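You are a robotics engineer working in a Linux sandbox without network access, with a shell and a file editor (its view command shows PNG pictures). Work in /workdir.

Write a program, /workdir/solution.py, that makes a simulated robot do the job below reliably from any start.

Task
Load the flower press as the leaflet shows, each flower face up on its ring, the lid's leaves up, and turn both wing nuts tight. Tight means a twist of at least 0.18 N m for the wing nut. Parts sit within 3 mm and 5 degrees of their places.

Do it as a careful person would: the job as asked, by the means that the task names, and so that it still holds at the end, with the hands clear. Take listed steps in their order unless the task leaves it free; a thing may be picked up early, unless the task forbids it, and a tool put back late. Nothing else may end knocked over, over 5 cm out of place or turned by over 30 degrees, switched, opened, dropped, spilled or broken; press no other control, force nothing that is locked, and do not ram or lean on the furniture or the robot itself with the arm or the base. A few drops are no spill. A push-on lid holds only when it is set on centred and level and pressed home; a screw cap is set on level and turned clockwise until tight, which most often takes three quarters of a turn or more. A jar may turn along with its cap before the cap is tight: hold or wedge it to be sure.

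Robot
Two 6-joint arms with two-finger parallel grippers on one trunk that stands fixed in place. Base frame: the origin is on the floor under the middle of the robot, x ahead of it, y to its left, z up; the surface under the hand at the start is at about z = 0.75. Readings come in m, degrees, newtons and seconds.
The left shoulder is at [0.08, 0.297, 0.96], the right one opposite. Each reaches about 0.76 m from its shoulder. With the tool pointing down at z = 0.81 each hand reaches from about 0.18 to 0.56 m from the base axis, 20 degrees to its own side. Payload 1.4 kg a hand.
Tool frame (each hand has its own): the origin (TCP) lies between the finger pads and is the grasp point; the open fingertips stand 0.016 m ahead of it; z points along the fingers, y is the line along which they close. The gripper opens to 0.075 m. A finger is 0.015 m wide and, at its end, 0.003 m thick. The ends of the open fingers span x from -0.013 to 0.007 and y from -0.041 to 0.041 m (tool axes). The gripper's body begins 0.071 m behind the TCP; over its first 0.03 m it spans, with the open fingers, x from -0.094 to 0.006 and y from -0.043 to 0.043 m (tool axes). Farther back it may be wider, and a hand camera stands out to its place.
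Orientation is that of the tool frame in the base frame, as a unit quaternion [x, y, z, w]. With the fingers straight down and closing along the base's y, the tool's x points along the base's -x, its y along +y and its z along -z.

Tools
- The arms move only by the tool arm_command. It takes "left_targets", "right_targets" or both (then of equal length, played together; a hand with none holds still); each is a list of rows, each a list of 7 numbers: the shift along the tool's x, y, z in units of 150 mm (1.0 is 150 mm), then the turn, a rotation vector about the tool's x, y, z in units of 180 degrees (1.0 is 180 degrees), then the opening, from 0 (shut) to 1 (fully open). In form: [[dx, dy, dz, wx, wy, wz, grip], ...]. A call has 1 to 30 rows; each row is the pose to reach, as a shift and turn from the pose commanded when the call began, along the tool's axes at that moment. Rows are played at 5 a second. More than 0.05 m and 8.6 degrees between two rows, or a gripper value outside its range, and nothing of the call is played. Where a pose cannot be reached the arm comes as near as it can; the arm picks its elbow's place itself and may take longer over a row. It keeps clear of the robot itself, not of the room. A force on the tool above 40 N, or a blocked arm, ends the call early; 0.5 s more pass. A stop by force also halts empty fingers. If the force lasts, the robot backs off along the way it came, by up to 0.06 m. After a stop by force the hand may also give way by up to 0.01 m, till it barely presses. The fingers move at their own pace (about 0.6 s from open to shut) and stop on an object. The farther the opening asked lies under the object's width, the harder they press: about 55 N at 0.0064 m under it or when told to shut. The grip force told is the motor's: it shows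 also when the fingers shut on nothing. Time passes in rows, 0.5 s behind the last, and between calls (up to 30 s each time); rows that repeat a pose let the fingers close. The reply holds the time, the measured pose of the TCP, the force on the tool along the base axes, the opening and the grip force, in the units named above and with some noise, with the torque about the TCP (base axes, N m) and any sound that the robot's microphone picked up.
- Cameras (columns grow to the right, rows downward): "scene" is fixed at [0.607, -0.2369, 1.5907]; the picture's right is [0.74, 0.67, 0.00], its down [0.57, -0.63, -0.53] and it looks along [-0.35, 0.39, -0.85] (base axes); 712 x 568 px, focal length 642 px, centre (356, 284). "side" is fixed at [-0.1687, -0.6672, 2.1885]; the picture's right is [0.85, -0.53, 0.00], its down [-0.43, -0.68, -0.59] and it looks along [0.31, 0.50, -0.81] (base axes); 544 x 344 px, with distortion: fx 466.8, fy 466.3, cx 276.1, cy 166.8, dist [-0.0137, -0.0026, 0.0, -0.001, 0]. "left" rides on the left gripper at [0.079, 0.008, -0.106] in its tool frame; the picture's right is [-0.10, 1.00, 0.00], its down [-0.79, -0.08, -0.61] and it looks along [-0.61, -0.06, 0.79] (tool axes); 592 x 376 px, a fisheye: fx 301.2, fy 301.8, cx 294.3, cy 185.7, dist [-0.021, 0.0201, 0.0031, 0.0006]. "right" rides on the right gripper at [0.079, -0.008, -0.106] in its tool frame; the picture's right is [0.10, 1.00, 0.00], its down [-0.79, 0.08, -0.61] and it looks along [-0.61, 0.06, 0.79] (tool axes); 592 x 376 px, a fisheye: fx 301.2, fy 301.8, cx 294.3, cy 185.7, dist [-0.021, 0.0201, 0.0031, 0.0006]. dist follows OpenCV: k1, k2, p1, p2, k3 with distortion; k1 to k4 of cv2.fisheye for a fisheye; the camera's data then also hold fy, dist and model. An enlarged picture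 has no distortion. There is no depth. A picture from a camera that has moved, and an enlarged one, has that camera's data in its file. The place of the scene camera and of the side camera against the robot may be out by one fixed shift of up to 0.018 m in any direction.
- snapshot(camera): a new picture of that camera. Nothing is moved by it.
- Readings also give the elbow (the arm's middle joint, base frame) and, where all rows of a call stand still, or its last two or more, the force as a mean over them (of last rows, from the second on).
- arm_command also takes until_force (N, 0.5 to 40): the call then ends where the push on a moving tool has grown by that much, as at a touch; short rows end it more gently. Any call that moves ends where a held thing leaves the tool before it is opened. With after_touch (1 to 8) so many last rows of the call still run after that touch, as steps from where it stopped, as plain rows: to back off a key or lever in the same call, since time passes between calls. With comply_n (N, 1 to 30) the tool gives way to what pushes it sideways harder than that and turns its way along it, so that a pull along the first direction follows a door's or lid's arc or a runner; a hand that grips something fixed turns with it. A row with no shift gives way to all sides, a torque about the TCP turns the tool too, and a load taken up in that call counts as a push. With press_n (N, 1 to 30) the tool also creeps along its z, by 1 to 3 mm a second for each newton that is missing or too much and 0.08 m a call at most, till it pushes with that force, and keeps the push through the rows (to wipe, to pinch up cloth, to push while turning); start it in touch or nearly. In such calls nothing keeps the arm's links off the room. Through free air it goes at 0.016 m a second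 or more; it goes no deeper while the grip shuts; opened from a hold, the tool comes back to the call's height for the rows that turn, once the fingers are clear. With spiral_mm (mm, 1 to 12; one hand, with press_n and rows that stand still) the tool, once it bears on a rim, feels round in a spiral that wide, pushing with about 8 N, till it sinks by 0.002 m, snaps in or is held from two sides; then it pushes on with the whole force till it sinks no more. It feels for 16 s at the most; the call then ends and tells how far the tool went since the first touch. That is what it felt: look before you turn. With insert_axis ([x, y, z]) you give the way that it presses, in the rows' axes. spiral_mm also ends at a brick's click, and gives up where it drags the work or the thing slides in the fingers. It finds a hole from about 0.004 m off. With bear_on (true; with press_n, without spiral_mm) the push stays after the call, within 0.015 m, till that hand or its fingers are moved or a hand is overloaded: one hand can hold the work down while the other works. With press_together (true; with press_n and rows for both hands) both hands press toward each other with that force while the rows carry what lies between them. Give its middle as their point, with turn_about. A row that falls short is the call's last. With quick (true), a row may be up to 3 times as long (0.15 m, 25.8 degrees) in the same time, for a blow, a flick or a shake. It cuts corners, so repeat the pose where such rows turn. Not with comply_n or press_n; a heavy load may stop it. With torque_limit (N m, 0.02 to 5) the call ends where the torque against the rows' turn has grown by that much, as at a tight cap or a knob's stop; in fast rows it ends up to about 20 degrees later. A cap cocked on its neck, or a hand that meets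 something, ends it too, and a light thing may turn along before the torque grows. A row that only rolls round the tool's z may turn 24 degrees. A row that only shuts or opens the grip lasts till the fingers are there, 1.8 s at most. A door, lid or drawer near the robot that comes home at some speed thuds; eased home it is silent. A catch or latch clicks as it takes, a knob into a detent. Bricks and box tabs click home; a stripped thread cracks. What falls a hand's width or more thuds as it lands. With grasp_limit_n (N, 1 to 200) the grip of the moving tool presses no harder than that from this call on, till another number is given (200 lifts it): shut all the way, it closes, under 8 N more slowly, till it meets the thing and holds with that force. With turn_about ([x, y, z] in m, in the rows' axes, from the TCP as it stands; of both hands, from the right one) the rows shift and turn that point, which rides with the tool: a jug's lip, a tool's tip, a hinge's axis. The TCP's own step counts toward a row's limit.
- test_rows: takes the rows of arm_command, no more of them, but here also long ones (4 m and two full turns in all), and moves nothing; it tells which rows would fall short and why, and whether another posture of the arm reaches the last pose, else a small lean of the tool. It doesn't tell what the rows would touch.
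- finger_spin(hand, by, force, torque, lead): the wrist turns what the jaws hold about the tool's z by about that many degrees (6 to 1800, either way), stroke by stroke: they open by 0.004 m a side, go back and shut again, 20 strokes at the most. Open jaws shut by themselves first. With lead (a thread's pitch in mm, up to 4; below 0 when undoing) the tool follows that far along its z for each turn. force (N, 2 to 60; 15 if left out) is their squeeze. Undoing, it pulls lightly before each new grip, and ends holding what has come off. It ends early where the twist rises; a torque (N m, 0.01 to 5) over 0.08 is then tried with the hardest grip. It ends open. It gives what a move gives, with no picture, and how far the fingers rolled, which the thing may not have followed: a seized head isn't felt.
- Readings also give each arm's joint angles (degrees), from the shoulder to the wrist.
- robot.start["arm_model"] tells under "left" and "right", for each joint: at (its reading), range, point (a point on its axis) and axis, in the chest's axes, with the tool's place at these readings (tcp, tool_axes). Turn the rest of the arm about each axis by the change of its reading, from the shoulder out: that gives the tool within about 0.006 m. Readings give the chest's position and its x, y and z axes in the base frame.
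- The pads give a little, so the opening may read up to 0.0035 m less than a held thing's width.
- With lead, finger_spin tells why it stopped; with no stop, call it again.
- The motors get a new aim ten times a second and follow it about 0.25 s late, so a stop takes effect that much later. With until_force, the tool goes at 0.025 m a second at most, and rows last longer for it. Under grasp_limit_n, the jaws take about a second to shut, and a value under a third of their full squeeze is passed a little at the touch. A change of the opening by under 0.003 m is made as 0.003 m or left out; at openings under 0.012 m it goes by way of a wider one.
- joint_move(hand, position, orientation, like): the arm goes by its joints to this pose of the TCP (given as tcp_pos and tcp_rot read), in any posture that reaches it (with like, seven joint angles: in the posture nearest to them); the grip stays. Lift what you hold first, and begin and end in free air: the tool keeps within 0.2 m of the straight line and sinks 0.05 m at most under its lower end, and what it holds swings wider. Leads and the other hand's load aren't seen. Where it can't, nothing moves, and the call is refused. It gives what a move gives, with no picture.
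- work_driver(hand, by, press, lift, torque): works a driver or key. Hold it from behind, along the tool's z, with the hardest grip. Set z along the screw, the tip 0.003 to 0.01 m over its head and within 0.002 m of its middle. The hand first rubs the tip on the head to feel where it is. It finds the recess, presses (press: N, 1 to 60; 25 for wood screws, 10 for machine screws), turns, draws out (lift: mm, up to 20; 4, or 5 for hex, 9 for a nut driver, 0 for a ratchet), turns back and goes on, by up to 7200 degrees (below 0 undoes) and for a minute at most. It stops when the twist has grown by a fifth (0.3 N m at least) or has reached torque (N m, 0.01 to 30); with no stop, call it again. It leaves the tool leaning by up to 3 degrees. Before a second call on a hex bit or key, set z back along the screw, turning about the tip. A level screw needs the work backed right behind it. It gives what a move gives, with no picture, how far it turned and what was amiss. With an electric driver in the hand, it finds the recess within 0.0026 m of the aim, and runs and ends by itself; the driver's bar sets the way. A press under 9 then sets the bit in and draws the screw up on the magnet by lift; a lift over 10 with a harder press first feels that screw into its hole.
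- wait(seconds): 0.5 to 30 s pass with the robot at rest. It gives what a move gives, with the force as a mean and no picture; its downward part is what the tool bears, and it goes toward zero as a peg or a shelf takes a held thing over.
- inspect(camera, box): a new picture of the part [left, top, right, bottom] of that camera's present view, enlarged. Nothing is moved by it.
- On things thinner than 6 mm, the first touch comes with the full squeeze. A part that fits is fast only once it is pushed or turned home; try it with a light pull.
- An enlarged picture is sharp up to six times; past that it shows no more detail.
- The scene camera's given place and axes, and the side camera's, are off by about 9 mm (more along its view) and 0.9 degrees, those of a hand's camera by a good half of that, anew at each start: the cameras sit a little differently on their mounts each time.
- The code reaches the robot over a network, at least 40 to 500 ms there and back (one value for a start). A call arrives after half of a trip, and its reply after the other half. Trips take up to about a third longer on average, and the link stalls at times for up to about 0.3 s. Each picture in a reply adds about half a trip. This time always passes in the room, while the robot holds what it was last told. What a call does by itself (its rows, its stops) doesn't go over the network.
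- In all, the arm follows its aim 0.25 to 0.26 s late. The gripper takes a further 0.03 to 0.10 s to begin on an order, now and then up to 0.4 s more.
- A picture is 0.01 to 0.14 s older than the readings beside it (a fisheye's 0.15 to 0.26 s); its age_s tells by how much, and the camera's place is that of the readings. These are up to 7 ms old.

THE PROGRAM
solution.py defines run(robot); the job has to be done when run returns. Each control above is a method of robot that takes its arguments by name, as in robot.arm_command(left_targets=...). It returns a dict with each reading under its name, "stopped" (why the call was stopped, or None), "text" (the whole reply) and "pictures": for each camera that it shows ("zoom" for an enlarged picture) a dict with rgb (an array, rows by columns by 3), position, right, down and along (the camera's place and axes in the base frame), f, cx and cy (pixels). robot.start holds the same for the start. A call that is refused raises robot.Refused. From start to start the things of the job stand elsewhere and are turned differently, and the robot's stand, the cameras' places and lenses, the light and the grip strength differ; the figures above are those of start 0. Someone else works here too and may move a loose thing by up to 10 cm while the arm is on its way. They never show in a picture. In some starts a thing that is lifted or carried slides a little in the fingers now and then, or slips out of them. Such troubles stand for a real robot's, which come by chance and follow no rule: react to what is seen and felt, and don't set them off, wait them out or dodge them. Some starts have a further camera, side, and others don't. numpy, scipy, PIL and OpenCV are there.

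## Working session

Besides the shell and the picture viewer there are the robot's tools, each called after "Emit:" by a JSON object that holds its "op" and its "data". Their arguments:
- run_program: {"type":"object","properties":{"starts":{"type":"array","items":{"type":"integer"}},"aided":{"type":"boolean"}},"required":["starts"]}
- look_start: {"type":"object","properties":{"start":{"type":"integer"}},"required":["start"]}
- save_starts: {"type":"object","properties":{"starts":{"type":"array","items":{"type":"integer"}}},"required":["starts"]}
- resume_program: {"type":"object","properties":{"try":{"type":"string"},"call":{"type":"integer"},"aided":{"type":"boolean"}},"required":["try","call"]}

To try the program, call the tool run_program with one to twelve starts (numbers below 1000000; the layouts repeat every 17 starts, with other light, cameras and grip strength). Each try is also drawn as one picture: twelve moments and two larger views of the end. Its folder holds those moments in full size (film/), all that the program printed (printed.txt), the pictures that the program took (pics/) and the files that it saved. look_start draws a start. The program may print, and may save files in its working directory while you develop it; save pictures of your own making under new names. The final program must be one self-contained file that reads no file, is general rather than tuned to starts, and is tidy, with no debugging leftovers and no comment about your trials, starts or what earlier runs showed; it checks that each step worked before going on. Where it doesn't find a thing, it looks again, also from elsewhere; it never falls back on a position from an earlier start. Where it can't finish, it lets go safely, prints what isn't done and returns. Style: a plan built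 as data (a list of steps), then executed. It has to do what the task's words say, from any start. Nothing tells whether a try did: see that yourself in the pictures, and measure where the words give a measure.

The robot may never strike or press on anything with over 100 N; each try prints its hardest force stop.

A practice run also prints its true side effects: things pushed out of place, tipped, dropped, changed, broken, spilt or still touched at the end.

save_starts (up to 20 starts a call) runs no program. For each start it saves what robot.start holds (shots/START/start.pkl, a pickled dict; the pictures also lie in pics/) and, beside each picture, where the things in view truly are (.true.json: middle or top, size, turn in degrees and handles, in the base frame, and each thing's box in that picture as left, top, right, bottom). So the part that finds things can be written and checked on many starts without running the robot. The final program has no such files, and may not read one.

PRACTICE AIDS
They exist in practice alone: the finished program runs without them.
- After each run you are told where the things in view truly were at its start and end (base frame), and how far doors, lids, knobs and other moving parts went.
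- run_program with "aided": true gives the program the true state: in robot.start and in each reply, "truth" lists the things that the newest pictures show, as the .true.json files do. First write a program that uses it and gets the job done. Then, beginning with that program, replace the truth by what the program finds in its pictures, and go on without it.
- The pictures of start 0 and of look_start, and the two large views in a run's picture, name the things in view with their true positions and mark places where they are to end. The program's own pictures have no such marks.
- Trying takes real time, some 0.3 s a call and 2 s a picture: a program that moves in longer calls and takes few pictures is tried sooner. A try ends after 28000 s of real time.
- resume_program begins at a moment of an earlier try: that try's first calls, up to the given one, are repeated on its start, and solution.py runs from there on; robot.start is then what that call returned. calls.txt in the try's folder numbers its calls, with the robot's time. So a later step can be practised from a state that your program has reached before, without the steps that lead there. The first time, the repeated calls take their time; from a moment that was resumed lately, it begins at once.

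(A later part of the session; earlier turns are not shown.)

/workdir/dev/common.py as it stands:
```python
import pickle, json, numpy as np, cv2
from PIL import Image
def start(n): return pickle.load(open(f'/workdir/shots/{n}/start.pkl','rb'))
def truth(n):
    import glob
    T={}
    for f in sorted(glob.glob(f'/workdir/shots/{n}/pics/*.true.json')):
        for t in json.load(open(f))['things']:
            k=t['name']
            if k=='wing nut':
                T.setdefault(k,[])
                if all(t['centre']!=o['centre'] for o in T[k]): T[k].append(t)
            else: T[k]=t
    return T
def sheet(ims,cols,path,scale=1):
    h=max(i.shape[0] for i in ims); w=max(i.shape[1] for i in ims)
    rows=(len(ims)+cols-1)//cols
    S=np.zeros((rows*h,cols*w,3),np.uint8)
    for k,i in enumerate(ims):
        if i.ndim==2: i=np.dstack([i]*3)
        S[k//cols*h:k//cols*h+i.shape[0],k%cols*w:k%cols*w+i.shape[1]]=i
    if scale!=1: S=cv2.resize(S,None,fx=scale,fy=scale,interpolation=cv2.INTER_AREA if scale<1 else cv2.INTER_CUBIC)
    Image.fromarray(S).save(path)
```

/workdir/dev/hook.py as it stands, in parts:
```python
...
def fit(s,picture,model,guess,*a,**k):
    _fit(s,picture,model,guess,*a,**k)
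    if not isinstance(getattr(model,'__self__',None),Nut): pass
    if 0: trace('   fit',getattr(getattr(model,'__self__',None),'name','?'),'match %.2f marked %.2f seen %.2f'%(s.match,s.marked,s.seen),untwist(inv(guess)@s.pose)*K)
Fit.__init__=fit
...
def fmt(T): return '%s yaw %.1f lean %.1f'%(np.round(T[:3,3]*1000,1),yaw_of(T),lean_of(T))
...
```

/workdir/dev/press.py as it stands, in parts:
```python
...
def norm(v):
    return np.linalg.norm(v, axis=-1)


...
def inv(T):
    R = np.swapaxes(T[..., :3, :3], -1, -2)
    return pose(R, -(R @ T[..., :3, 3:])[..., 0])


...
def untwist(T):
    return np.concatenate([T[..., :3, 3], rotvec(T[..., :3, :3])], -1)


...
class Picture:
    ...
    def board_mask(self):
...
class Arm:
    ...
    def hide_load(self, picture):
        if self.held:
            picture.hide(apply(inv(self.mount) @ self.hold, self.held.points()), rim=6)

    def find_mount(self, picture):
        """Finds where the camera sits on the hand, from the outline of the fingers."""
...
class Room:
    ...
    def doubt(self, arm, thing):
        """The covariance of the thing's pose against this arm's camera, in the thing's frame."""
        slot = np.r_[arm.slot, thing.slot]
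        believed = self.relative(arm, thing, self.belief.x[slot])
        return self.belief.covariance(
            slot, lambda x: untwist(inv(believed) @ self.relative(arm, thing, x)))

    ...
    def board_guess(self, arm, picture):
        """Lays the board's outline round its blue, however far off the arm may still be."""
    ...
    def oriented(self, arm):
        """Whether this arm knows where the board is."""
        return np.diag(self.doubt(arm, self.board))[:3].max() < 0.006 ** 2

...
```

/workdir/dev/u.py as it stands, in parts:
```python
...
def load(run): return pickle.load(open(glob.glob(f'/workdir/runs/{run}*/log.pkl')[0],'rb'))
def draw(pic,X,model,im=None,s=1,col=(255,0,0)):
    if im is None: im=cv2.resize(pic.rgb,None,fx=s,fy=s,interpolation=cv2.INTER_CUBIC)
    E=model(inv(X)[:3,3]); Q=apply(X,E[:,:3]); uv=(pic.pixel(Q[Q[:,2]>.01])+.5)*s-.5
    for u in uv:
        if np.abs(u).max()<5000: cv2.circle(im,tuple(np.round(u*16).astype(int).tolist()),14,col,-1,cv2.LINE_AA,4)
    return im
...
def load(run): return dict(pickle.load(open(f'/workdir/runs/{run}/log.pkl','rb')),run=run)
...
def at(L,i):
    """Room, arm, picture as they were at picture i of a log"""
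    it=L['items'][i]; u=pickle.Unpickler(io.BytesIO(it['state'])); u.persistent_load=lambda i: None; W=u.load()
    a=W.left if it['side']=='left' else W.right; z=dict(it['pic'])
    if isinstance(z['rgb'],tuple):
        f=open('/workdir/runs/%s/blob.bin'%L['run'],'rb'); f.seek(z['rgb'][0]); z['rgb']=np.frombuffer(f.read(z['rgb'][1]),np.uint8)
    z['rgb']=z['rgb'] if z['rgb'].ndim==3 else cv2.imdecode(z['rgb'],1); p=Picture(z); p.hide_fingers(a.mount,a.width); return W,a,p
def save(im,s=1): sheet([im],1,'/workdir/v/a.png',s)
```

View /workdir/runs/035_start69/film.png

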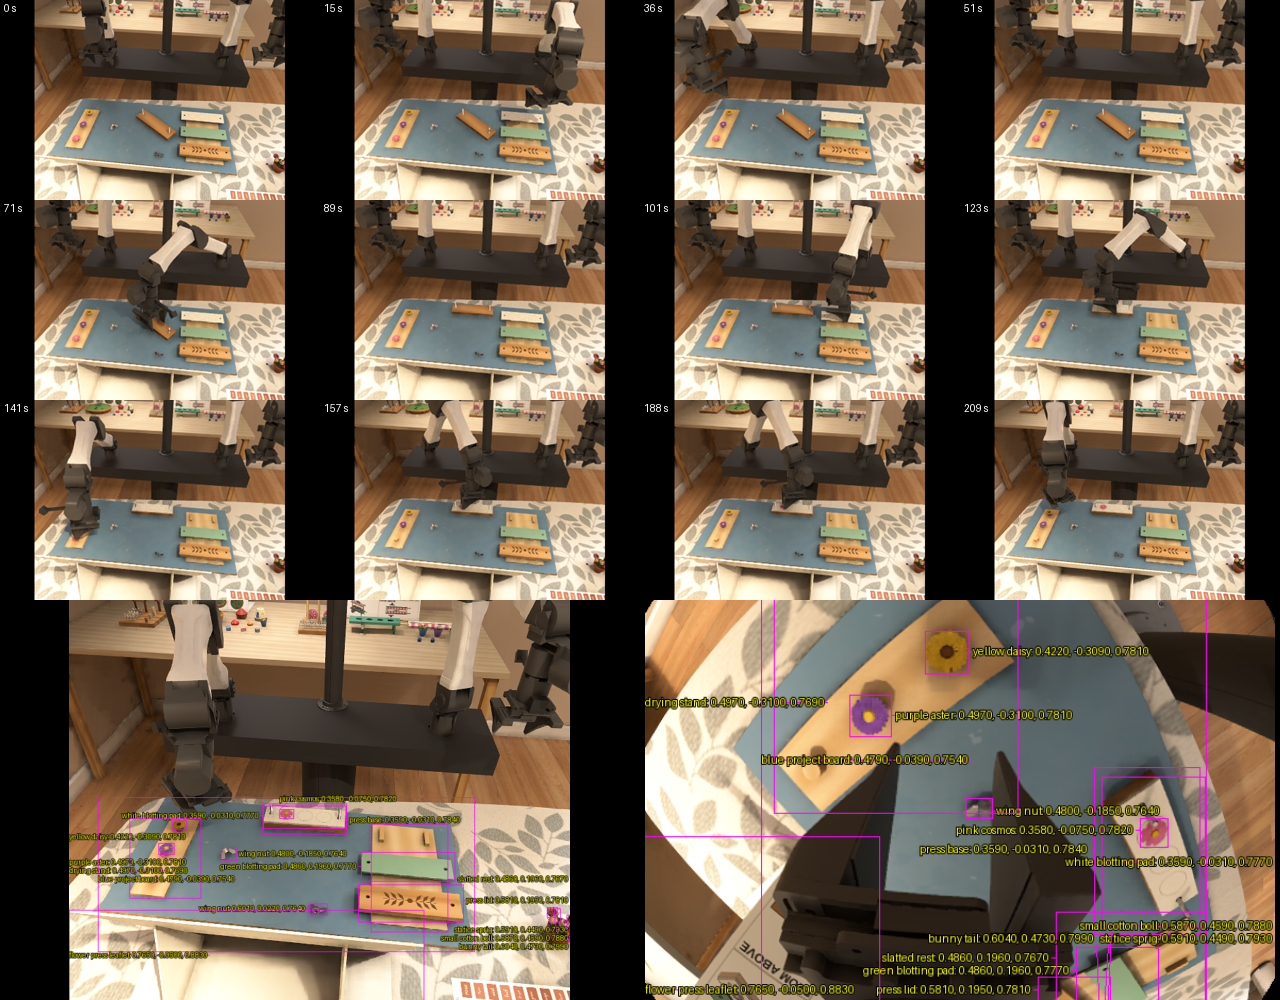

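```bash
cd /workdir/dev && cat > t40.py <<'EOF'
"""pictures with the board belief (red), guess (yellow) and fit (green)"""
from u import *
import hook,sys
ims=[]; cache={}
for s in sys.argv[1:]:
    run,i=s.split(':'); i=int(i); run=run.replace('_','_start')
    if run not in cache: cache={run:load(run)}
    L=cache[run]; W,a,p=at(L,i); it=L['items'][i]; im=p.rgb.copy()
    if a.mount is a.told_mount or np.allclose(a.mount,a.told_mount): print('mount',a.find_mount(p))
    a.hide_load(p)
    im=draw(p,inv(a.camera)@W.board.pose,W.board.edges)
    g=None if W.oriented(a) else W.board_guess(a,p)
    if g is not None: im=draw(p,g,W.board.edges,im,col=(255,255,0))
    f=W.fit(a,p,W.board,g); im=draw(p,f.pose,W.board.edges,im,col=(0,255,0)); print(s,it['tag'],W.oriented(a),'match %.2f marked %.2f seen %.2f'%(f.match,f.marked,f.seen),untwist(inv(inv(a.camera)@W.board.pose)@f.pose)*hook.K, np.sqrt(np.diag(W.doubt(a,W.board)))*hook.K)
    im[p.hidden>0]=im[p.hidden>0]*.7
    ims.append(im)
sheet(ims,2,'/workdir/v/a.png',1)
EOF
python t40.py 035_69:3 035_69:4 035_69:5 035_69:18; rm -f trace.txt blob.bin
```

```text
mount 1.0
035_69:3 scan False match 0.62 marked 1.00 seen 0.43 [-14.54 -14.3    4.04   0.08   0.38  -0.46] [16.97  9.56  7.63  1.52  3.1   3.37]
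035_69:4 scan True match 0.69 marked 1.00 seen 0.33 [12.11 -2.27 14.05  2.6   0.89 -1.93] [2.68 2.85 4.28 0.61 0.72 0.28]
035_69:5 scan True match 0.99 marked 1.00 seen 0.27 [-2.44  2.65  0.95  1.48  0.43 -0.32] [2.68 2.27 1.79 0.47 0.66 0.27]
035_69:18 scan True match 0.67 marked 1.00 seen 0.22 [ 6.41  3.56  3.93  0.6  -0.15 -1.29] [1.4  1.54 1.83 0.29 0.32 0.19]
```

View /workdir/v/a.png

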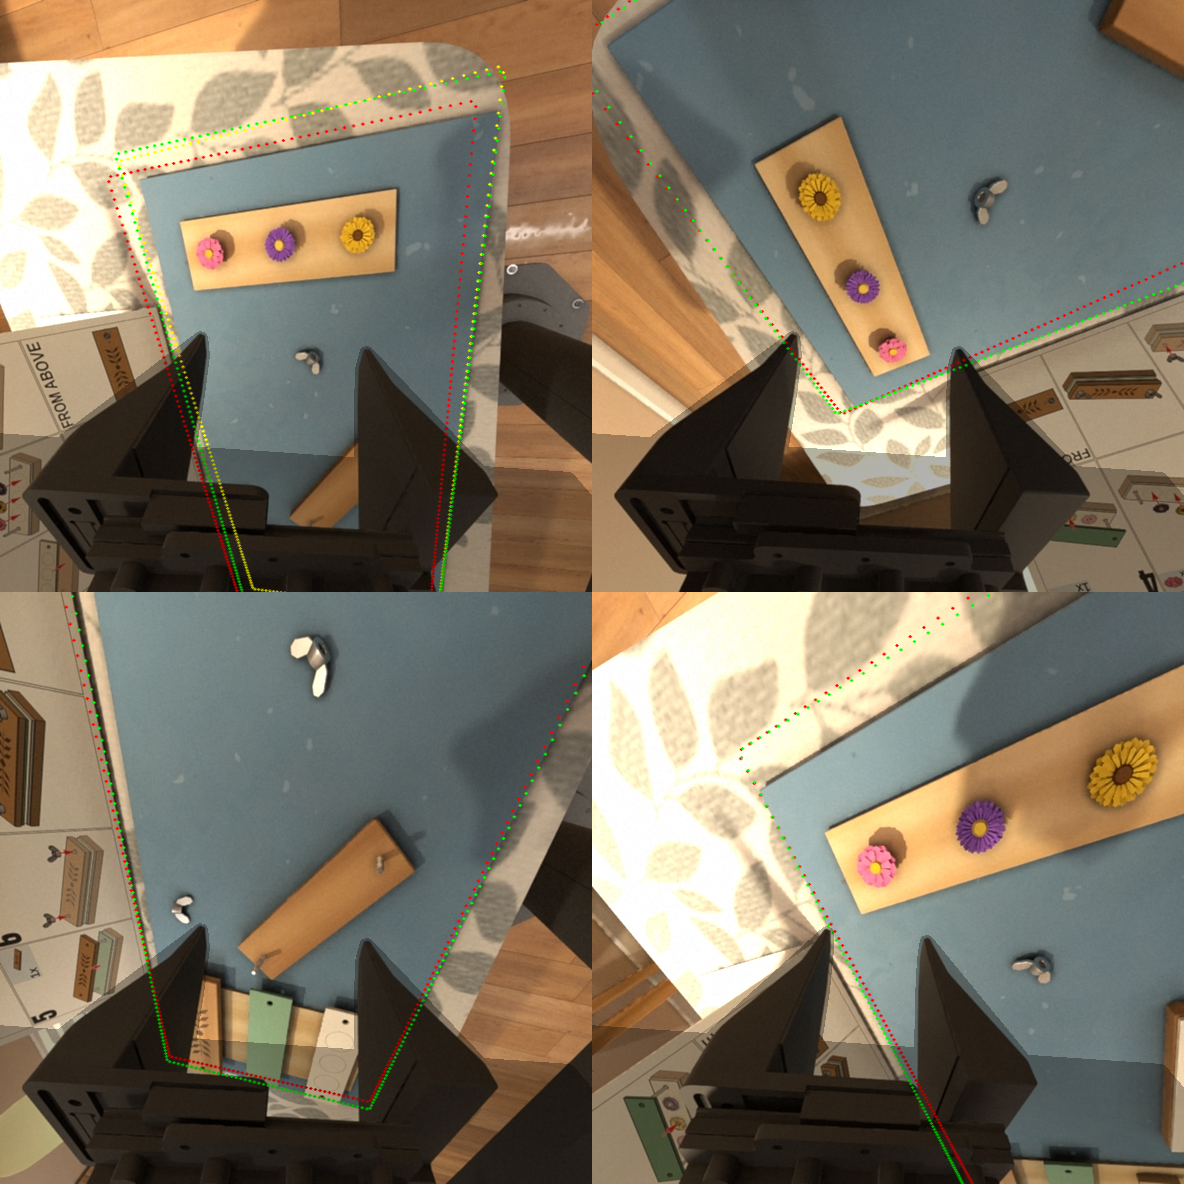

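```bash
cd /workdir && grep -a -h "fit board" runs/03[0-5]_start*/trace.txt | awk '{m=$4; s=$8; if (s>0.15) printf "%.1f\n", int(m*20)/20*10}' | sort -n | uniq -c; grep -a "fit board" runs/03[0-5]_start*/trace.txt | awk '$5<0.9 && $9>0.15' | cut -c1-150
cd dev; cat > t41.py <<'EOF'
from u import *
import hook,sys
ims=[]; cache={}
for s in sys.argv[1:]:
    run,i=s.split(':'); i=int(i); run=run.replace('_','_start')
    if run not in cache: cache={run:load(run)}
    L=cache[run]; W,a,p=at(L,i); im=p.rgb.copy()
    m=p.board_mask(); im[m]=im[m]*.5+[120,0,0]; ims.append(im); print(p.board_colour)
sheet(ims,2,'/workdir/v/a.png',0.7)
EOF
python t41.py 035_69:3 035_69:4 035_69:0 035_69:27; rm -f trace.txt blob.bin
```

```text
      1 6.0
      5 6.5
      2 7.0
      3 7.5
      6 8.0
     13 8.5
     26 9.0
    136 9.5
    167 10.0
runs/030_start36/trace.txt:   fit board match 0.84 marked 1.00 seen 0.51 [ 0.98  1.27  0.61 -0.48 -0.6   0.09]
runs/030_start41/trace.txt:   fit board match 0.89 marked 1.00 seen 0.49 [ 1.56  0.2   2.29 -0.22 -0.1   0.07]
runs/030_start43/trace.txt:   fit board match 0.87 marked 1.00 seen 0.47 [ 0.13  1.91  1.29 -0.39 -0.05  0.02]
runs/030_start49/trace.txt:   fit board match 0.84 marked 1.00 seen 0.46 [-2.74 -1.04  1.68  0.   -0.2   0.1 ]
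runs/031_start32/trace.txt:   fit board match 0.82 marked 1.00 seen 0.43 [-2.09 -0.79  2.59 -0.03 -0.06  0.06]
runs/031_start49/trace.txt:   fit board match 0.82 marked 1.00 seen 0.45 [-2.75  1.36  2.19 -0.06 -0.27  0.07]
runs/032_start41/trace.txt:   fit board match 0.88 marked 1.00 seen 0.48 [ 1.36 -1.01  2.33 -0.14 -0.17  0.12]
runs/032_start49/trace.txt:   fit board match 0.84 marked 1.00 seen 0.45 [-2.65  1.12  1.67 -0.15 -0.28  0.04]
runs/033_start51/trace.txt:   fit board match 0.86 marked 1.00 seen 0.50 [ 0.68  0.73  3.73  0.13 -0.25  0.17]
runs/033_start52/trace.txt:   fit board match 0.77 marked 1.00 seen 0.50 [-4.51 -1.74  2.4   1.05 -0.08 -0.5 ]
runs/033_start53/trace.txt:   fit board match 0.84 marked 1.00 seen 0.50 [ 0.34  0.38  2.45 -0.6  -0.58 -0.04]
runs/033_start58/trace.txt:   fit board match 0.88 marked 1.00 seen 0.48 [ 1.82  0.19  1.38 -0.37 -0.19  0.06]
runs/033_start60/trace.txt:   fit board match 0.85 marked 1.00 seen 0.48 [-2.28  0.76  1.37 -0.11 -0.13  0.12]
runs/033_start66/trace.txt:   fit board match 0.89 marked 1.00 seen 0.53 [-1.73  1.46  1.97 -0.08 -0.25 -0.19]
runs/035_start68/trace.txt:   fit board match 0.86 marked 1.00 seen 0.50 [ 0.81  1.57  3.45 -0.11 -0.37  0.06]
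runs/035_start69/trace.txt:   fit board match 0.62 marked 1.00 seen 0.43 [-14.54 -14.3    4.04   0.08   0.38  -0.46]
runs/035_start69/trace.txt:   fit board match 0.69 marked 1.00 seen 0.33 [12.11 -2.27 14.05  2.6   0.89 -1.93]
runs/035_start69/trace.txt:   fit board match 0.67 marked 1.00 seen 0.22 [ 6.41  3.56  3.93  0.6  -0.15 -1.29]
runs/035_start69/trace.txt:   fit board match 0.69 marked 1.00 seen 0.40 [-0.5  -3.43 -1.18 -0.25 -0.29  0.23]
runs/035_start70/trace.txt:   fit board match 0.89 marked 1.00 seen 0.37 [ 4.54 -0.28  4.44  0.54 -0.29 -0.15]
runs/035_start70/trace.txt:   fit board match 0.86 marked 1.00 seen 0.53 [-0.22  0.91  3.65 -0.34 -0.43 -0.08]
runs/035_start70/trace.txt:   fit board match 0.88 marked 1.00 seen 0.24 [ 2.36 -1.5  -0.42  0.05  0.07 -0.11]
runs/035_start70/trace.txt:   fit board match 0.88 marked 1.00 seen 0.24 [ 1.34  2.23 -0.69 -0.09  0.17 -0.06]
runs/035_start70/trace.txt:   fit board match 0.78 marked 1.00 seen 0.43 [-1.34 -1.33  0.    0.03  0.41  0.03]
runs/035_start70/trace.txt:   fit board match 0.69 marked 1.00 seen 0.38 [-2.94  1.52 -1.36 -0.03 -0.03  0.03]
runs/035_start70/trace.txt:   fit board match 0.69 marked 1.00 seen 0.32 [ 0.13 -2.12  0.89  0.35  0.35 -0.31]
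runs/035_start70/trace.txt:   fit board match 0.72 marked 1.00 seen 0.40 [-1.34  1.2  -1.31 -0.08  0.18 -0.01]
runs/035_start70/trace.txt:   fit board match 0.72 marked 1.00 seen 0.40 [-2.17  1.06 -1.62 -0.1  -0.08  0.04]
runs/035_start72/trace.txt:   fit board match 0.88 marked 1.00 seen 0.49 [-0.34  0.34  2.12 -0.52 -0.51 -0.15]
runs/035_start73/trace.txt:   fit board match 0.78 marked 1.00 seen 0.44 [-1.34  2.39  1.57 -0.25 -0.34  0.05]
[ 4.86 -0.16  0.  ]
[ 4.73 -0.17 -0.  ]
[ 4.65 -0.22 -0.04]
[ 4.66 -0.16 -0.01]
```

View /workdir/v/a.png

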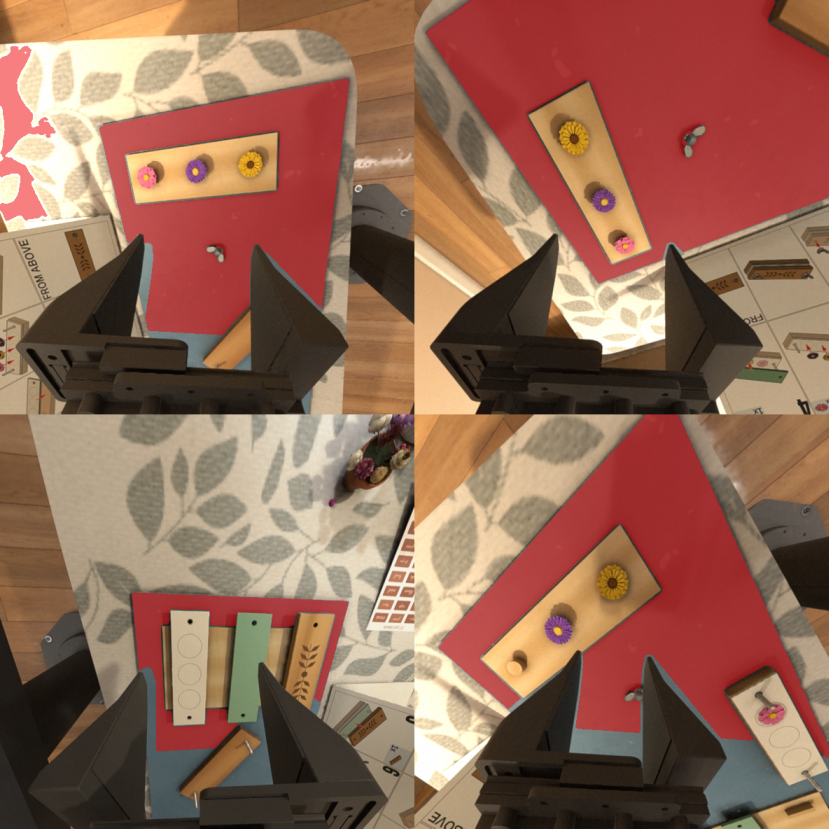

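View /workdir/runs/035_start70/film.png

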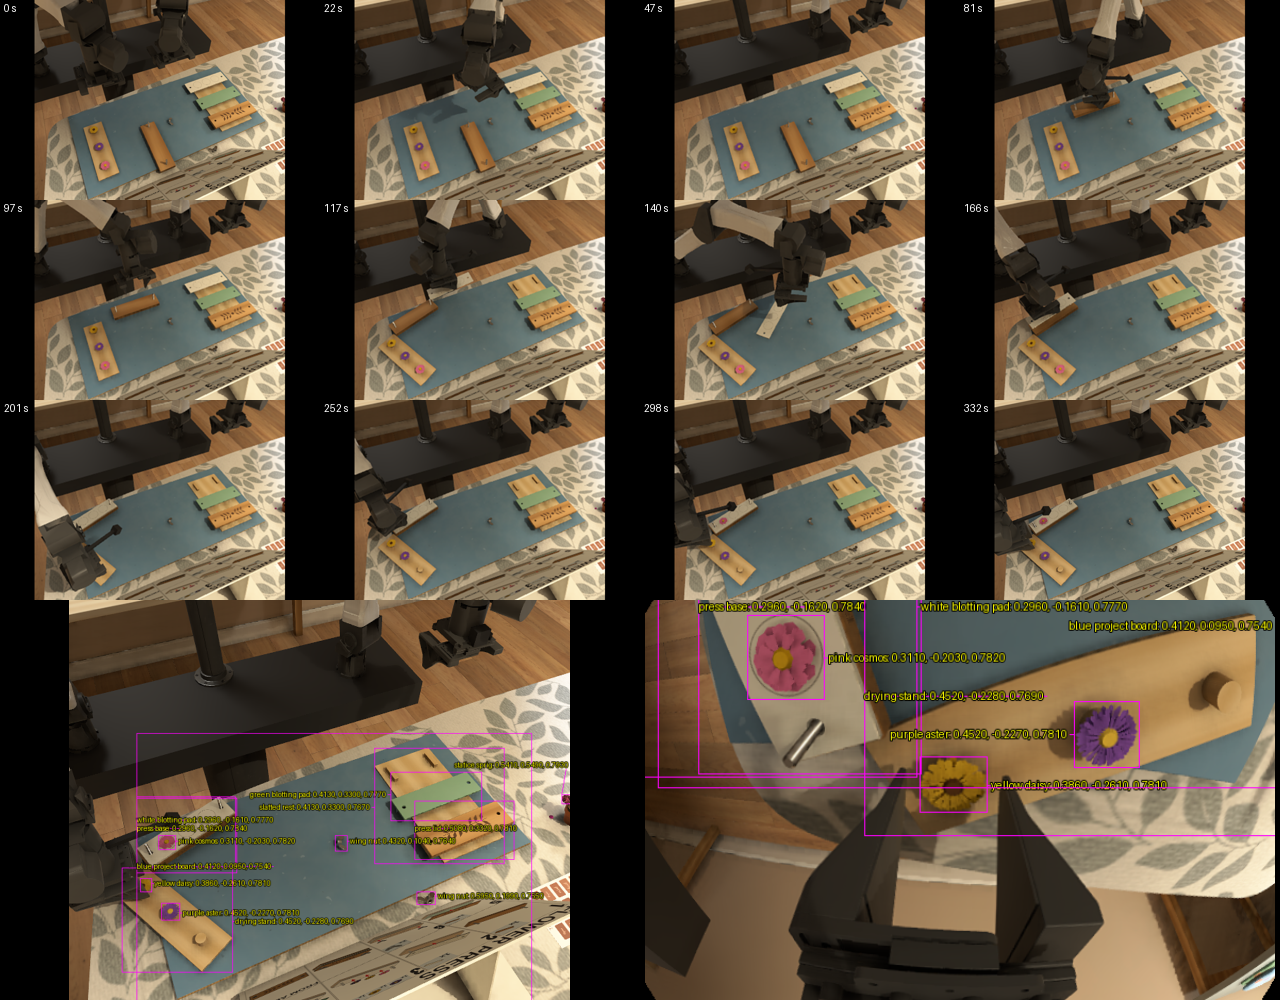

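```bash
cd /workdir/dev && cat > t42.py <<'EOF'
"""every change of true places of more than 8 mm that no hand explains"""
from u import *
import hook,sys,glob,os
for d in sorted(sum([glob.glob('/workdir/runs/%s_start*'%r) for r in sys.argv[1:]],[])):
    if not os.path.exists(d+'/log.pkl'): continue
    L=load(os.path.basename(d)); last={}; out=[]
    for i,it in enumerate(L['items']):
        if not it.get('truth') or 'state' not in it: continue
        for x in it['truth']:
            n=x['name']
            if n in ('drying stand','slatted rest','blue project board','flower press leaflet') :
                c=np.array(x['centre'])
                if n in last and norm(c-last[n][0])>.004: out.append((i,it['call'],n,last[n][0],last[n][1],c,x['yaw']))
                last[n]=(c,x['yaw'])
    print(L['run'],*out,sep='\n    ')
EOF
python t42.py 030 031 032 033 035 2>&1 | tail -70; rm -f trace.txt blob.bin; cat ../runs/035_start70/printed.txt | head -20
```

```text
030_start36
030_start37
030_start41
030_start42
030_start43
030_start44
030_start45
030_start46
030_start47
030_start49
030_start50
030_start57
031_start32
031_start49
032_start41
032_start42
032_start49
033_start51
033_start52
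033_start53
033_start58
033_start59
033_start60
033_start62
033_start63
033_start64
033_start65
033_start66
033_start67
035_start68
035_start69
035_start70
    (14, 49, 'drying stand', array([ 0.44, -0.17,  0.77]), -89.0, array([ 0.45, -0.23,  0.77]), -61.0)
035_start71
035_start72
035_start73
035_start74
035_start79
steps 5 cpu 52
```

```bash
cd /workdir && awk '/MARK 2/,/MARK 4/' runs/035_start70/trace.txt | cut -c1-230; sed -n 36,52p runs/035_start70/calls.txt | cut -c1-200; cd dev; python - <<'EOF'
from u import *
import hook
L=load('035_start70')
for i in range(8,18):
    it=L['items'][i]; W,a,p=at(L,i)
    print(i,it['call'],it['tag'],a.side,fmt(a.pose),[(x['name'],x['centre'],x['yaw'],x.get('tilt')) for x in it['truth'] if x['name'] in('press base','white blotting pad','drying stand')], fmt(W.base.pose) if W.base.known else None)
EOF
rm -f trace.txt blob.bin
```

```text
MARK 2 call 35
pic 11 call 38 t 97.3 right find_front carry_out
   fit base match 0.82 marked 0.92 seen 1.00 [ 3.06 -2.02 -1.6   0.71 -0.18 -0.12]
t 97 c 38 Done: find the front of the press. [3 min]
MARK 3 call 38
pic 12 call 41 t 104.1 left confirm take
   fit white pad match 0.99 marked 0.99 seen 0.94 [ 1.2  -2.4   0.6  -0.05  0.26 -0.15]
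   surprise 6.0 
   settle (0.0015,) [[1.9, 1.9, 2.6], [-1.2, 0.7, 0.7]] [-0.    0.15  0.01] F [ 0.1 -0.6 -0.4]
   settle (0.002,) [[-0.1, -0.0, 0.5]] [0.17 0.31 0.01] F [-0.5 -0.6  0.7]
pic 13 call 47 t 113.2 left see_load sl
   load white pad w 53.4 [-1.33  0.13  0.22  0.49  0.07  0.09]
pic 14 call 49 t 117.4 left confirm thread_plate
   load white pad w 53.1 [-0.04 -0.18 -5.4   0.43  9.41 -0.78]
   fit base match 0.00 marked 0.00 seen 0.65 [0. 0. 0. 0. 0. 0.]
   fit base match 0.00 marked 0.00 seen 0.65 [ 0.  0.  0. -0.  0. -0.]
t 117 c 49 Trouble (put on the white pad, rings up): the base is not where it was. [4 min]
pic 15 call 53 t 124.4 left scan locate
   fit board match 0.90 marked 1.00 seen 0.25 [ 2.7   2.88 -1.51  0.11  0.31  0.12]
   surprise 17.6 
   fit lid match 0.00 marked 0.00 seen 0.00 [ 0.  0.  0. -0.  0.  0.]
   fit green pad match 0.00 marked 0.00 seen 0.00 [ 0.  0.  0. -0.  0.  0.]
   fit base match 0.89 marked 0.94 seen 0.48 [-1.46 -2.72  1.05  0.17 -0.46  2.58]
   surprise 0.4 
pic 16 call 60 t 140.0 right scan locate
   fit board match 0.97 marked 1.00 seen 0.32 [-0.29  0.05 -0.27  0.09  0.07  0.17]
   surprise 1.0 
   fit lid match 0.00 marked 0.00 seen 0.00 [ 0.  0.  0. -0. -0. -0.]
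   fit green pad match 1.00 marked 1.00 seen 0.23 [-0.14 -0.27 -0.21  0.01  0.03 -0.15]
   fit white pad match 1.00 marked 1.00 seen 1.00 [-1.56  2.74 -0.61  0.58 -0.42 -1.38]
   surprise 1.0 
   fit base match 0.95 marked 1.00 seen 0.30 [ 0.5   0.15  0.81 -0.06 -0.09 -0.11]
   surprise 0.4 
pic 17 call 62 t 145.6 right confirm take
   fit white pad match 1.00 marked 1.00 seen 1.00 [ 2.19 -1.73  0.34  0.31 -0.17 -0.24]
   surprise 10.4 
   settle (0.0015,) [[-0.5, -0.3, -1.5]] [0.12 0.09 0.23] F [ 0.  -0.1 -0.1]
pic 18 call 67 t 154.0 right see_load sl
   load white pad w 53.4 [-0.19 -0.16 -0.72  0.61 -0.39 -0.13]
pic 19 call 69 t 157.5 right confirm thread_plate
   load white pad w 53.4 [ 0.02  0.01 -0.08  0.11  0.03  0.02]
   fit base match 1.00 marked 1.00 seen 0.34 [-1.87  2.24 -1.75  0.04 -0.11 -0.18]
   surprise 12.0 
   settle (0.003,) [[-0.8, 0.8, 0.4]] [0.22 0.11 0.04] F [-0.3 -0.4  0.3]
   settle (0.0007,) [[1.1, -0.3, 0.1], [0.2, 0.6, 0.3]] [ 0.05 -0.33  0.14] F [-0.1  0.4 -0.6]
pic 20 call 74 t 167.7 right see_load sl
   load white pad w 53.1 [-0.04  0.01  0.12  0.03 -0.27  0.02]
pic 21 call 78 t 173.3 right confirm thread_plate
   fit base match 0.97 marked 0.97 seen 1.00 [ 0.07  1.29  0.27 -0.11 -0.12  0.1 ]
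   surprise 0.4 
t 173 c 78 Done: put on the white pad, rings up. [5 min]
MARK 4 call 78
36 94.3 s arm_command
37 97.3 s arm_command
38 97.8 s inspect
39 101.2 s arm_command
40 104.1 s arm_command
41 104.5 s inspect
42 107.0 s arm_command
43 108.4 s arm_command
44 109.9 s arm_command
45 111.7 s arm_command
46 113.2 s arm_command
47 113.7 s inspect
48 117.4 s arm_command
49 117.8 s inspect
50 120.0 s arm_command
51 121.5 s arm_command
52 124.4 s arm_command
8 21 confirm left [493.   15.4 810.7] yaw -179.9 lean 160.0 [('press base', [0.508, 0.015, 0.784], -180.0, 0), ('white blotting pad', [0.318, 0.328, 0.777], -89.0, 0), ('drying stand', [0.438, -0.174, 0.769], -89.0, 0)] [509.5  15.7 775. ] yaw 0.1 lean 0.1
9 28 see_load left [315.   22.4 795.3] yaw 89.8 lean 160.6 [('press base', [0.313, 0.004, 0.798], 90.0, 0), ('white blotting pad', [0.318, 0.328, 0.777], -89.0, 0), ('drying stand', [0.438, -0.174, 0.769], -89.0, 0)] None
10 35 confirm left [317.6  19.5 819.3] yaw 90.0 lean 159.9 [('press base', [0.313, 0.003, 0.784], 90.0, 0), ('white blotting pad', [0.318, 0.328, 0.777], -89.0, 0), ('drying stand', [0.438, -0.174, 0.769], -89.0, 0)] [315.3   5.6 775. ] yaw -89.8 lean 0.0
11 38 find_front right [299.5  13.  863.7] yaw 179.8 lean 155.1 [('press base', [0.313, 0.003, 0.784], 90.0, 0), ('white blotting pad', [0.318, 0.328, 0.777], -89.0, 0), ('drying stand', [0.438, -0.174, 0.769], -89.0, 0)] [316.2   5.5 775. ] yaw -89.8 lean 0.1
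12 41 confirm left [321.8 344.1 817.3] yaw 91.1 lean 179.7 [('press base', [0.313, 0.003, 0.784], 90.0, 0), ('white blotting pad', [0.318, 0.328, 0.777], -89.0, 0)] [316.2   5.5 775. ] yaw 90.2 lean 0.1
13 47 see_load left [319.6 343.8 805. ] yaw 91.1 lean 179.6 [('press base', [0.313, 0.003, 0.784], 90.0, 0), ('white blotting pad', [0.32, 0.329, 0.793], -89.0, 0)] [316.    4.7 775. ] yaw 90.2 lean 0.1
14 49 confirm left [245.6  21.4 835.1] yaw 90.6 lean 179.4 [('press base', [0.296, -0.161, 0.784], 109.0, 0), ('white blotting pad', [0.244, 0.009, 0.819], -90.0, 9), ('drying stand', [0.453, -0.227, 0.769], -61.0, 0)] [316.    4.7 775. ] yaw 90.2 lean 0.1
15 53 scan left [330.2 -26.7 894. ] yaw 135.1 lean 179.5 [('press base', [0.296, -0.162, 0.784], 109.0, 0), ('white blotting pad', [0.337, -0.037, 0.878], -46.0, 9), ('drying stand', [0.453, -0.227, 0.769], -61.0, 0)] None
16 60 scan right [370.6  13.7 899.1] yaw -120.0 lean 179.6 [('press base', [0.296, -0.162, 0.784], 109.0, 0), ('white blotting pad', [0.355, -0.021, 0.761], -45.0, 0), ('drying stand', [0.453, -0.227, 0.769], -61.0, 0)] [ 298.  -160.9  775. ] yaw 108.9 lean 0.0
17 62 confirm right [346.9 -11.8 802.9] yaw 134.9 lean 179.7 [('press base', [0.296, -0.162, 0.784], 109.0, 0), ('white blotting pad', [0.355, -0.021, 0.761], -45.0, 0), ('drying stand', [0.453, -0.227, 0.769], -61.0, 0)] [ 297.7 -160.8  775. ] yaw 108.8 lean 0.0
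```

```bash
cd /workdir/dev && cat > t42.py <<'EOF'
"""every change of true places of more than 8 mm of a thing that no hand has held in between"""
from u import *
import hook,sys,glob,os
for d in sorted(sum([glob.glob('/workdir/runs/%s_start*'%r) for r in sys.argv[1:]],[])):
    if not os.path.exists(d+'/log.pkl'): continue
    L=load(os.path.basename(d)); last={}; out=[]; touched={}
    for i,it in enumerate(L['items']):
        if not it.get('truth') or 'state' not in it: continue
        u=pickle.Unpickler(io.BytesIO(it['state'])); u.persistent_load=lambda i: None; W=u.load()
        tcps=[a.reading[:3,3] for a in W.arms]
        nuts=[x for x in it['truth'] if x['name']=='wing nut']
        for x in it['truth']:
            n=x['name']; c=np.array(x['centre'])
            if n=='wing nut':
                if len(nuts)<2: continue
                prev=last.get('nuts')
                if prev is not None and norm(prev[0]-c).min()>.008:
                    o=[np.array(y['centre']) for y in nuts if y is not x][0]; p=prev[0][norm(prev[0]-o).argmax()]
                    if not any(a.held for a in W.arms) and not prev[1]: out.append((i,it['call'],it['tag'],n,p.round(3),c))
                continue
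            held=any(a.held for a in W.arms)
            if n in last and norm(c-last[n][0])>.008 and not (last[n][2] and min(norm(t-last[n][0]) for t in last[n][3])<.06) and min(norm(t-c) for t in tcps)>.035: out.append((i,it['call'],it['tag'],n,last[n][0],last[n][1],c,x['yaw']))
            last[n]=(c,x['yaw'],held,tcps)
        if len(nuts)==2: last['nuts']=(np.array([x['centre'] for x in nuts]),any(a.held for a in W.arms))
    if out: print(L['run'],*[' '.join(map(str,o)) for o in out],sep='\n    ')
EOF
sed -i 's/^import hook,sys,glob,os/import hook,sys,glob,os; np.set_printoptions(precision=3)/' t42.py; python t42.py 030 033 035 2>&1 | cut -c1-140 | tail -70; rm -f trace.txt blob.bin
```

```text
    171 507 spot_nut wing nut [0.225 0.395 0.975] [0.337 0.366 0.838]
    172 510 scan wing nut [0.337 0.366 0.838] [0.225 0.398 0.975]
    175 517 spot_nut wing nut [0.225 0.399 0.975] [0.328 0.082 0.837]
    176 520 scan wing nut [0.328 0.082 0.837] [0.224 0.4   0.973]
    182 533 spot_nut wing nut [0.225 0.401 0.974] [0.324 0.025 0.836]
    183 535 spot_nut wing nut [0.324 0.025 0.836] [0.317 0.099 0.835]
    184 537 scan wing nut [0.317 0.099 0.835] [0.48  0.147 0.902]
    185 539 spot_nut wing nut [0.48  0.147 0.902] [0.567 0.183 0.841]
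    186 541 scan wing nut [0.567 0.183 0.841] [0.562 0.162 0.903]
    187 543 spot_nut wing nut [0.562 0.162 0.903] [0.646 0.22  0.827]
    188 545 scan wing nut [0.646 0.22  0.827] [0.397 0.152 0.893]
    189 547 spot_nut wing nut [0.397 0.152 0.893] [0.465 0.18  0.838]
    190 549 scan wing nut [0.465 0.18  0.838] [0.557 0.295 0.899]
    191 551 spot_nut wing nut [0.557 0.295 0.899] [0.617 0.307 0.829]
    192 554 scan wing nut [0.617 0.307 0.829] [0.223 0.396 0.974]
    193 557 scan wing nut [0.223 0.396 0.974] [0.397 0.319 0.895]
    194 559 spot_nut wing nut [0.397 0.319 0.895] [0.326 0.316 0.84 ]
    195 562 scan wing nut [0.326 0.316 0.84 ] [0.224 0.396 0.973]
    202 579 spot_nut wing nut [0.224 0.397 0.974] [0.504 0.156 0.835]
    203 581 scan wing nut [0.504 0.156 0.835] [0.448 0.101 0.896]
    204 583 spot_nut wing nut [0.448 0.101 0.896] [0.447 0.029 0.839]
    205 585 scan wing nut [0.447 0.029 0.839] [0.519 0.101 0.886]
    206 587 spot_nut wing nut [0.519 0.101 0.886] [0.514 0.041 0.831]
    207 589 spot_nut wing nut [0.514 0.041 0.831] [0.589 0.01  0.826]
    208 591 scan wing nut [0.589 0.01  0.826] [0.353 0.11  0.902]
    209 593 spot_nut wing nut [0.353 0.11  0.902] [0.26  0.076 0.841]
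    210 596 spot_nut wing nut [0.26  0.076 0.841] [0.224 0.398 0.969]
    212 601 scan wing nut [0.224 0.398 0.969] [0.543 0.278 0.897]
    213 603 spot_nut wing nut [0.543 0.278 0.897] [0.279 0.018 0.838]
    214 605 spot_nut wing nut [0.279 0.018 0.838] [0.608 0.276 0.833]
    215 608 spot_nut wing nut [0.608 0.276 0.833] [0.226 0.396 0.973]
    217 613 scan wing nut [0.226 0.396 0.973] [0.372 0.26  0.893]
    218 615 spot_nut wing nut [0.372 0.26  0.893] [0.257 0.147 0.835]
    219 618 spot_nut wing nut [0.257 0.147 0.835] [0.225 0.399 0.976]
    220 621 spot_nut wing nut [0.225 0.399 0.976] [0.339 0.368 0.837]
    221 624 scan wing nut [0.339 0.368 0.837] [0.224 0.395 0.973]
    222 627 spot_nut wing nut [0.224 0.395 0.973] [0.295 0.041 0.838]
    223 630 spot_nut wing nut [0.295 0.041 0.838] [0.226 0.396 0.975]
    230 645 spot_nut wing nut [0.226 0.397 0.976] [0.326 0.033 0.837]
    231 647 spot_nut wing nut [0.326 0.033 0.837] [0.328 0.084 0.839]
    232 649 spot_nut wing nut [0.328 0.084 0.839] [0.324 0.278 0.837]
    233 651 scan wing nut [0.324 0.278 0.837] [0.478 0.145 0.902]
    234 653 spot_nut wing nut [0.478 0.145 0.902] [0.562 0.181 0.835]
    235 655 spot_nut wing nut [0.562 0.181 0.835] [0.638 0.098 0.839]
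    236 657 scan wing nut [0.638 0.098 0.839] [0.559 0.162 0.897]
    237 659 spot_nut wing nut [0.559 0.162 0.897] [0.638 0.204 0.839]
    238 661 scan wing nut [0.638 0.204 0.839] [0.397 0.149 0.896]
    239 663 spot_nut wing nut [0.397 0.149 0.896] [0.46  0.184 0.839]
    240 665 scan wing nut [0.46  0.184 0.839] [0.556 0.295 0.9  ]
    241 667 spot_nut wing nut [0.556 0.295 0.9  ] [0.617 0.306 0.832]
    242 670 scan wing nut [0.617 0.306 0.832] [0.226 0.394 0.972]
    243 673 scan wing nut [0.226 0.394 0.972] [0.399 0.32  0.896]
    244 676 scan wing nut [0.399 0.32  0.896] [0.223 0.396 0.971]
033_start51
    58 250 confirm wing nut [0.444 0.16  0.769] [0.477 0.219 0.769]
033_start52
    70 317 confirm wing nut [ 0.487 -0.205  0.769] [ 0.538 -0.195  0.769]
033_start58
    18 74 scan pink cosmos [ 0.56  -0.23   0.781] -90.0 [ 0.395 -0.087  0.761] -93.0
033_start63
    52 218 confirm wing nut [0.466 0.071 0.769] [0.492 0.008 0.769]
033_start67
    95 398 spot_nut wing nut [ 0.278 -0.103  0.764] [ 0.277 -0.121  0.764]
035_start70
    14 49 confirm press base [0.313 0.003 0.784] 90.0 [ 0.296 -0.161  0.784] 109.0
    14 49 confirm pink cosmos [ 0.513 -0.173  0.781] -89.0 [ 0.519 -0.191  0.781] -61.0
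    14 49 confirm yellow daisy [ 0.363 -0.176  0.781] -89.0 [ 0.386 -0.261  0.781] -62.0
    14 49 confirm purple aster [ 0.438 -0.174  0.781] -89.0 [ 0.453 -0.226  0.781] -62.0
    14 49 confirm drying stand [ 0.438 -0.174  0.769] -89.0 [ 0.453 -0.227  0.769] -61.0
    29 106 scan pink cosmos [ 0.519 -0.191  0.781] -61.0 [ 0.517 -0.174  0.775] -138.0
```

```bash
cd /workdir/dev && python t42.py 030 033 2>&1 | grep -v "nut .*0\.[89][0-9]* *\]$\|nut \[[0-9. -]*0\.[89][0-9]* *\] " | cut -c1-140 | tail -30; rm -f trace.txt blob.bin; cd ..; for d in runs/033_start*; do echo $d $(grep -ac Trouble $d/report.txt); grep -a Trouble $d/report.txt | cut -c1-150 | uniq -f4 | head -5; done
```

```text
030_start41
033_start51
    58 250 confirm wing nut [0.444 0.16  0.769] [0.477 0.219 0.769]
033_start52
    70 317 confirm wing nut [ 0.487 -0.205  0.769] [ 0.538 -0.195  0.769]
033_start58
    18 74 scan pink cosmos [ 0.56  -0.23   0.781] -90.0 [ 0.395 -0.087  0.761] -93.0
033_start63
    52 218 confirm wing nut [0.466 0.071 0.769] [0.492 0.008 0.769]
033_start67
    95 398 spot_nut wing nut [ 0.278 -0.103  0.764] [ 0.277 -0.121  0.764]
runs/033_start51 3
t 105 c 44 Trouble (put on the white pad, rings up): the left arm has fallen short of a pose. [3 min]
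t 510 c 250 Trouble (screw on the left wing nut): the wing nut is not where it was. [16 min]
t 939 c 450 Trouble (turn both wing nuts tight): the base is not where it was. [51 min]
runs/033_start52 3
t 257 c 119 Trouble (check all three flowers): a flower has strayed from its ring. [7 min]
t 338 c 161 Trouble (put on the lid, leaves up): the lid is not where it was. [9 min]
t 676 c 317 Trouble (screw on the right wing nut): the wing nut is not where it was. [26 min]
runs/033_start53 1
t 246 c 120 Trouble (check all three flowers): a flower has strayed from its ring. [7 min]
runs/033_start58 3
t 156 c 70 Trouble (lay the pink flower on its ring): the pink flower has slipped out of the fingers. [4 min]
t 188 c 88 Trouble (lay the pink flower on its ring): the fingers have missed the pink flower. [5 min]
t 945 c 451 Trouble (turn both wing nuts tight): the base is not where it was. [52 min]
runs/033_start59 4
t 244 c 120 Trouble (lay the yellow flower on its ring): the base is not where it was. [7 min]
t 277 c 139 Trouble (check all three flowers): a flower has strayed from its ring. [8 min]
t 334 c 173 Trouble (check all three flowers): a flower has strayed from its ring. [9 min]
t 447 c 238 Trouble (stand the left wing nut up): the fingers have missed the wing nut. [13 min]
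runs/033_start60 4
t 336 c 148 Trouble (check all three flowers): the base is not where it was. [9 min]
t 368 c 164 Trouble (check all three flowers): the base is not where it was. [10 min]
t 557 c 242 Trouble (stand the right wing nut up): the right arm has fallen short of a pose. [16 min]
t 613 c 264 Trouble (stand the right wing nut up): the right arm has fallen short of a pose. [18 min]
runs/033_start62 5
t 292 c 146 Trouble (check all three flowers): a flower has strayed from its ring. [9 min]
t 311 c 157 Trouble (check all three flowers): the base is not where it was. [10 min]
t 344 c 171 Trouble (check all three flowers): the yellow flower does not sit well in the fingers. [11 min]
t 373 c 186 Trouble (check all three flowers): the yellow flower has slipped out of the fingers. [12 min]
t 394 c 197 Trouble (check all three flowers): the fingers have missed the yellow flower. [13 min]
runs/033_start63 2
t 409 c 177 Trouble (stand the right wing nut up): the wing nut does not sit well in the fingers. [12 min]
t 524 c 218 Trouble (screw on the left wing nut): the wing nut is not where it was. [16 min]
runs/033_start64 2
t 258 c 127 Trouble (put on the lid, leaves up): the lid does not sit well in the fingers. [7 min]
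t 891 c 422 Trouble (turn both wing nuts tight): the base is not where it was. [52 min]
runs/033_start65 1
t 257 c 138 Trouble (put on the lid, leaves up): the lid is not where it was. [7 min]
runs/033_start66 1
t 1125 c 434 Trouble (turn both wing nuts tight): the base is not where it was. [57 min]
runs/033_start67 5
t 419 c 180 Trouble (stand the left wing nut up): the wing nut is not where it was. [13 min]
t 843 c 359 Trouble (screw on the right wing nut): the wing nut is not seen on its stud. [35 min]
t 934 c 394 Trouble (screw on the right wing nut): the fingers have missed the wing nut. [38 min]
```

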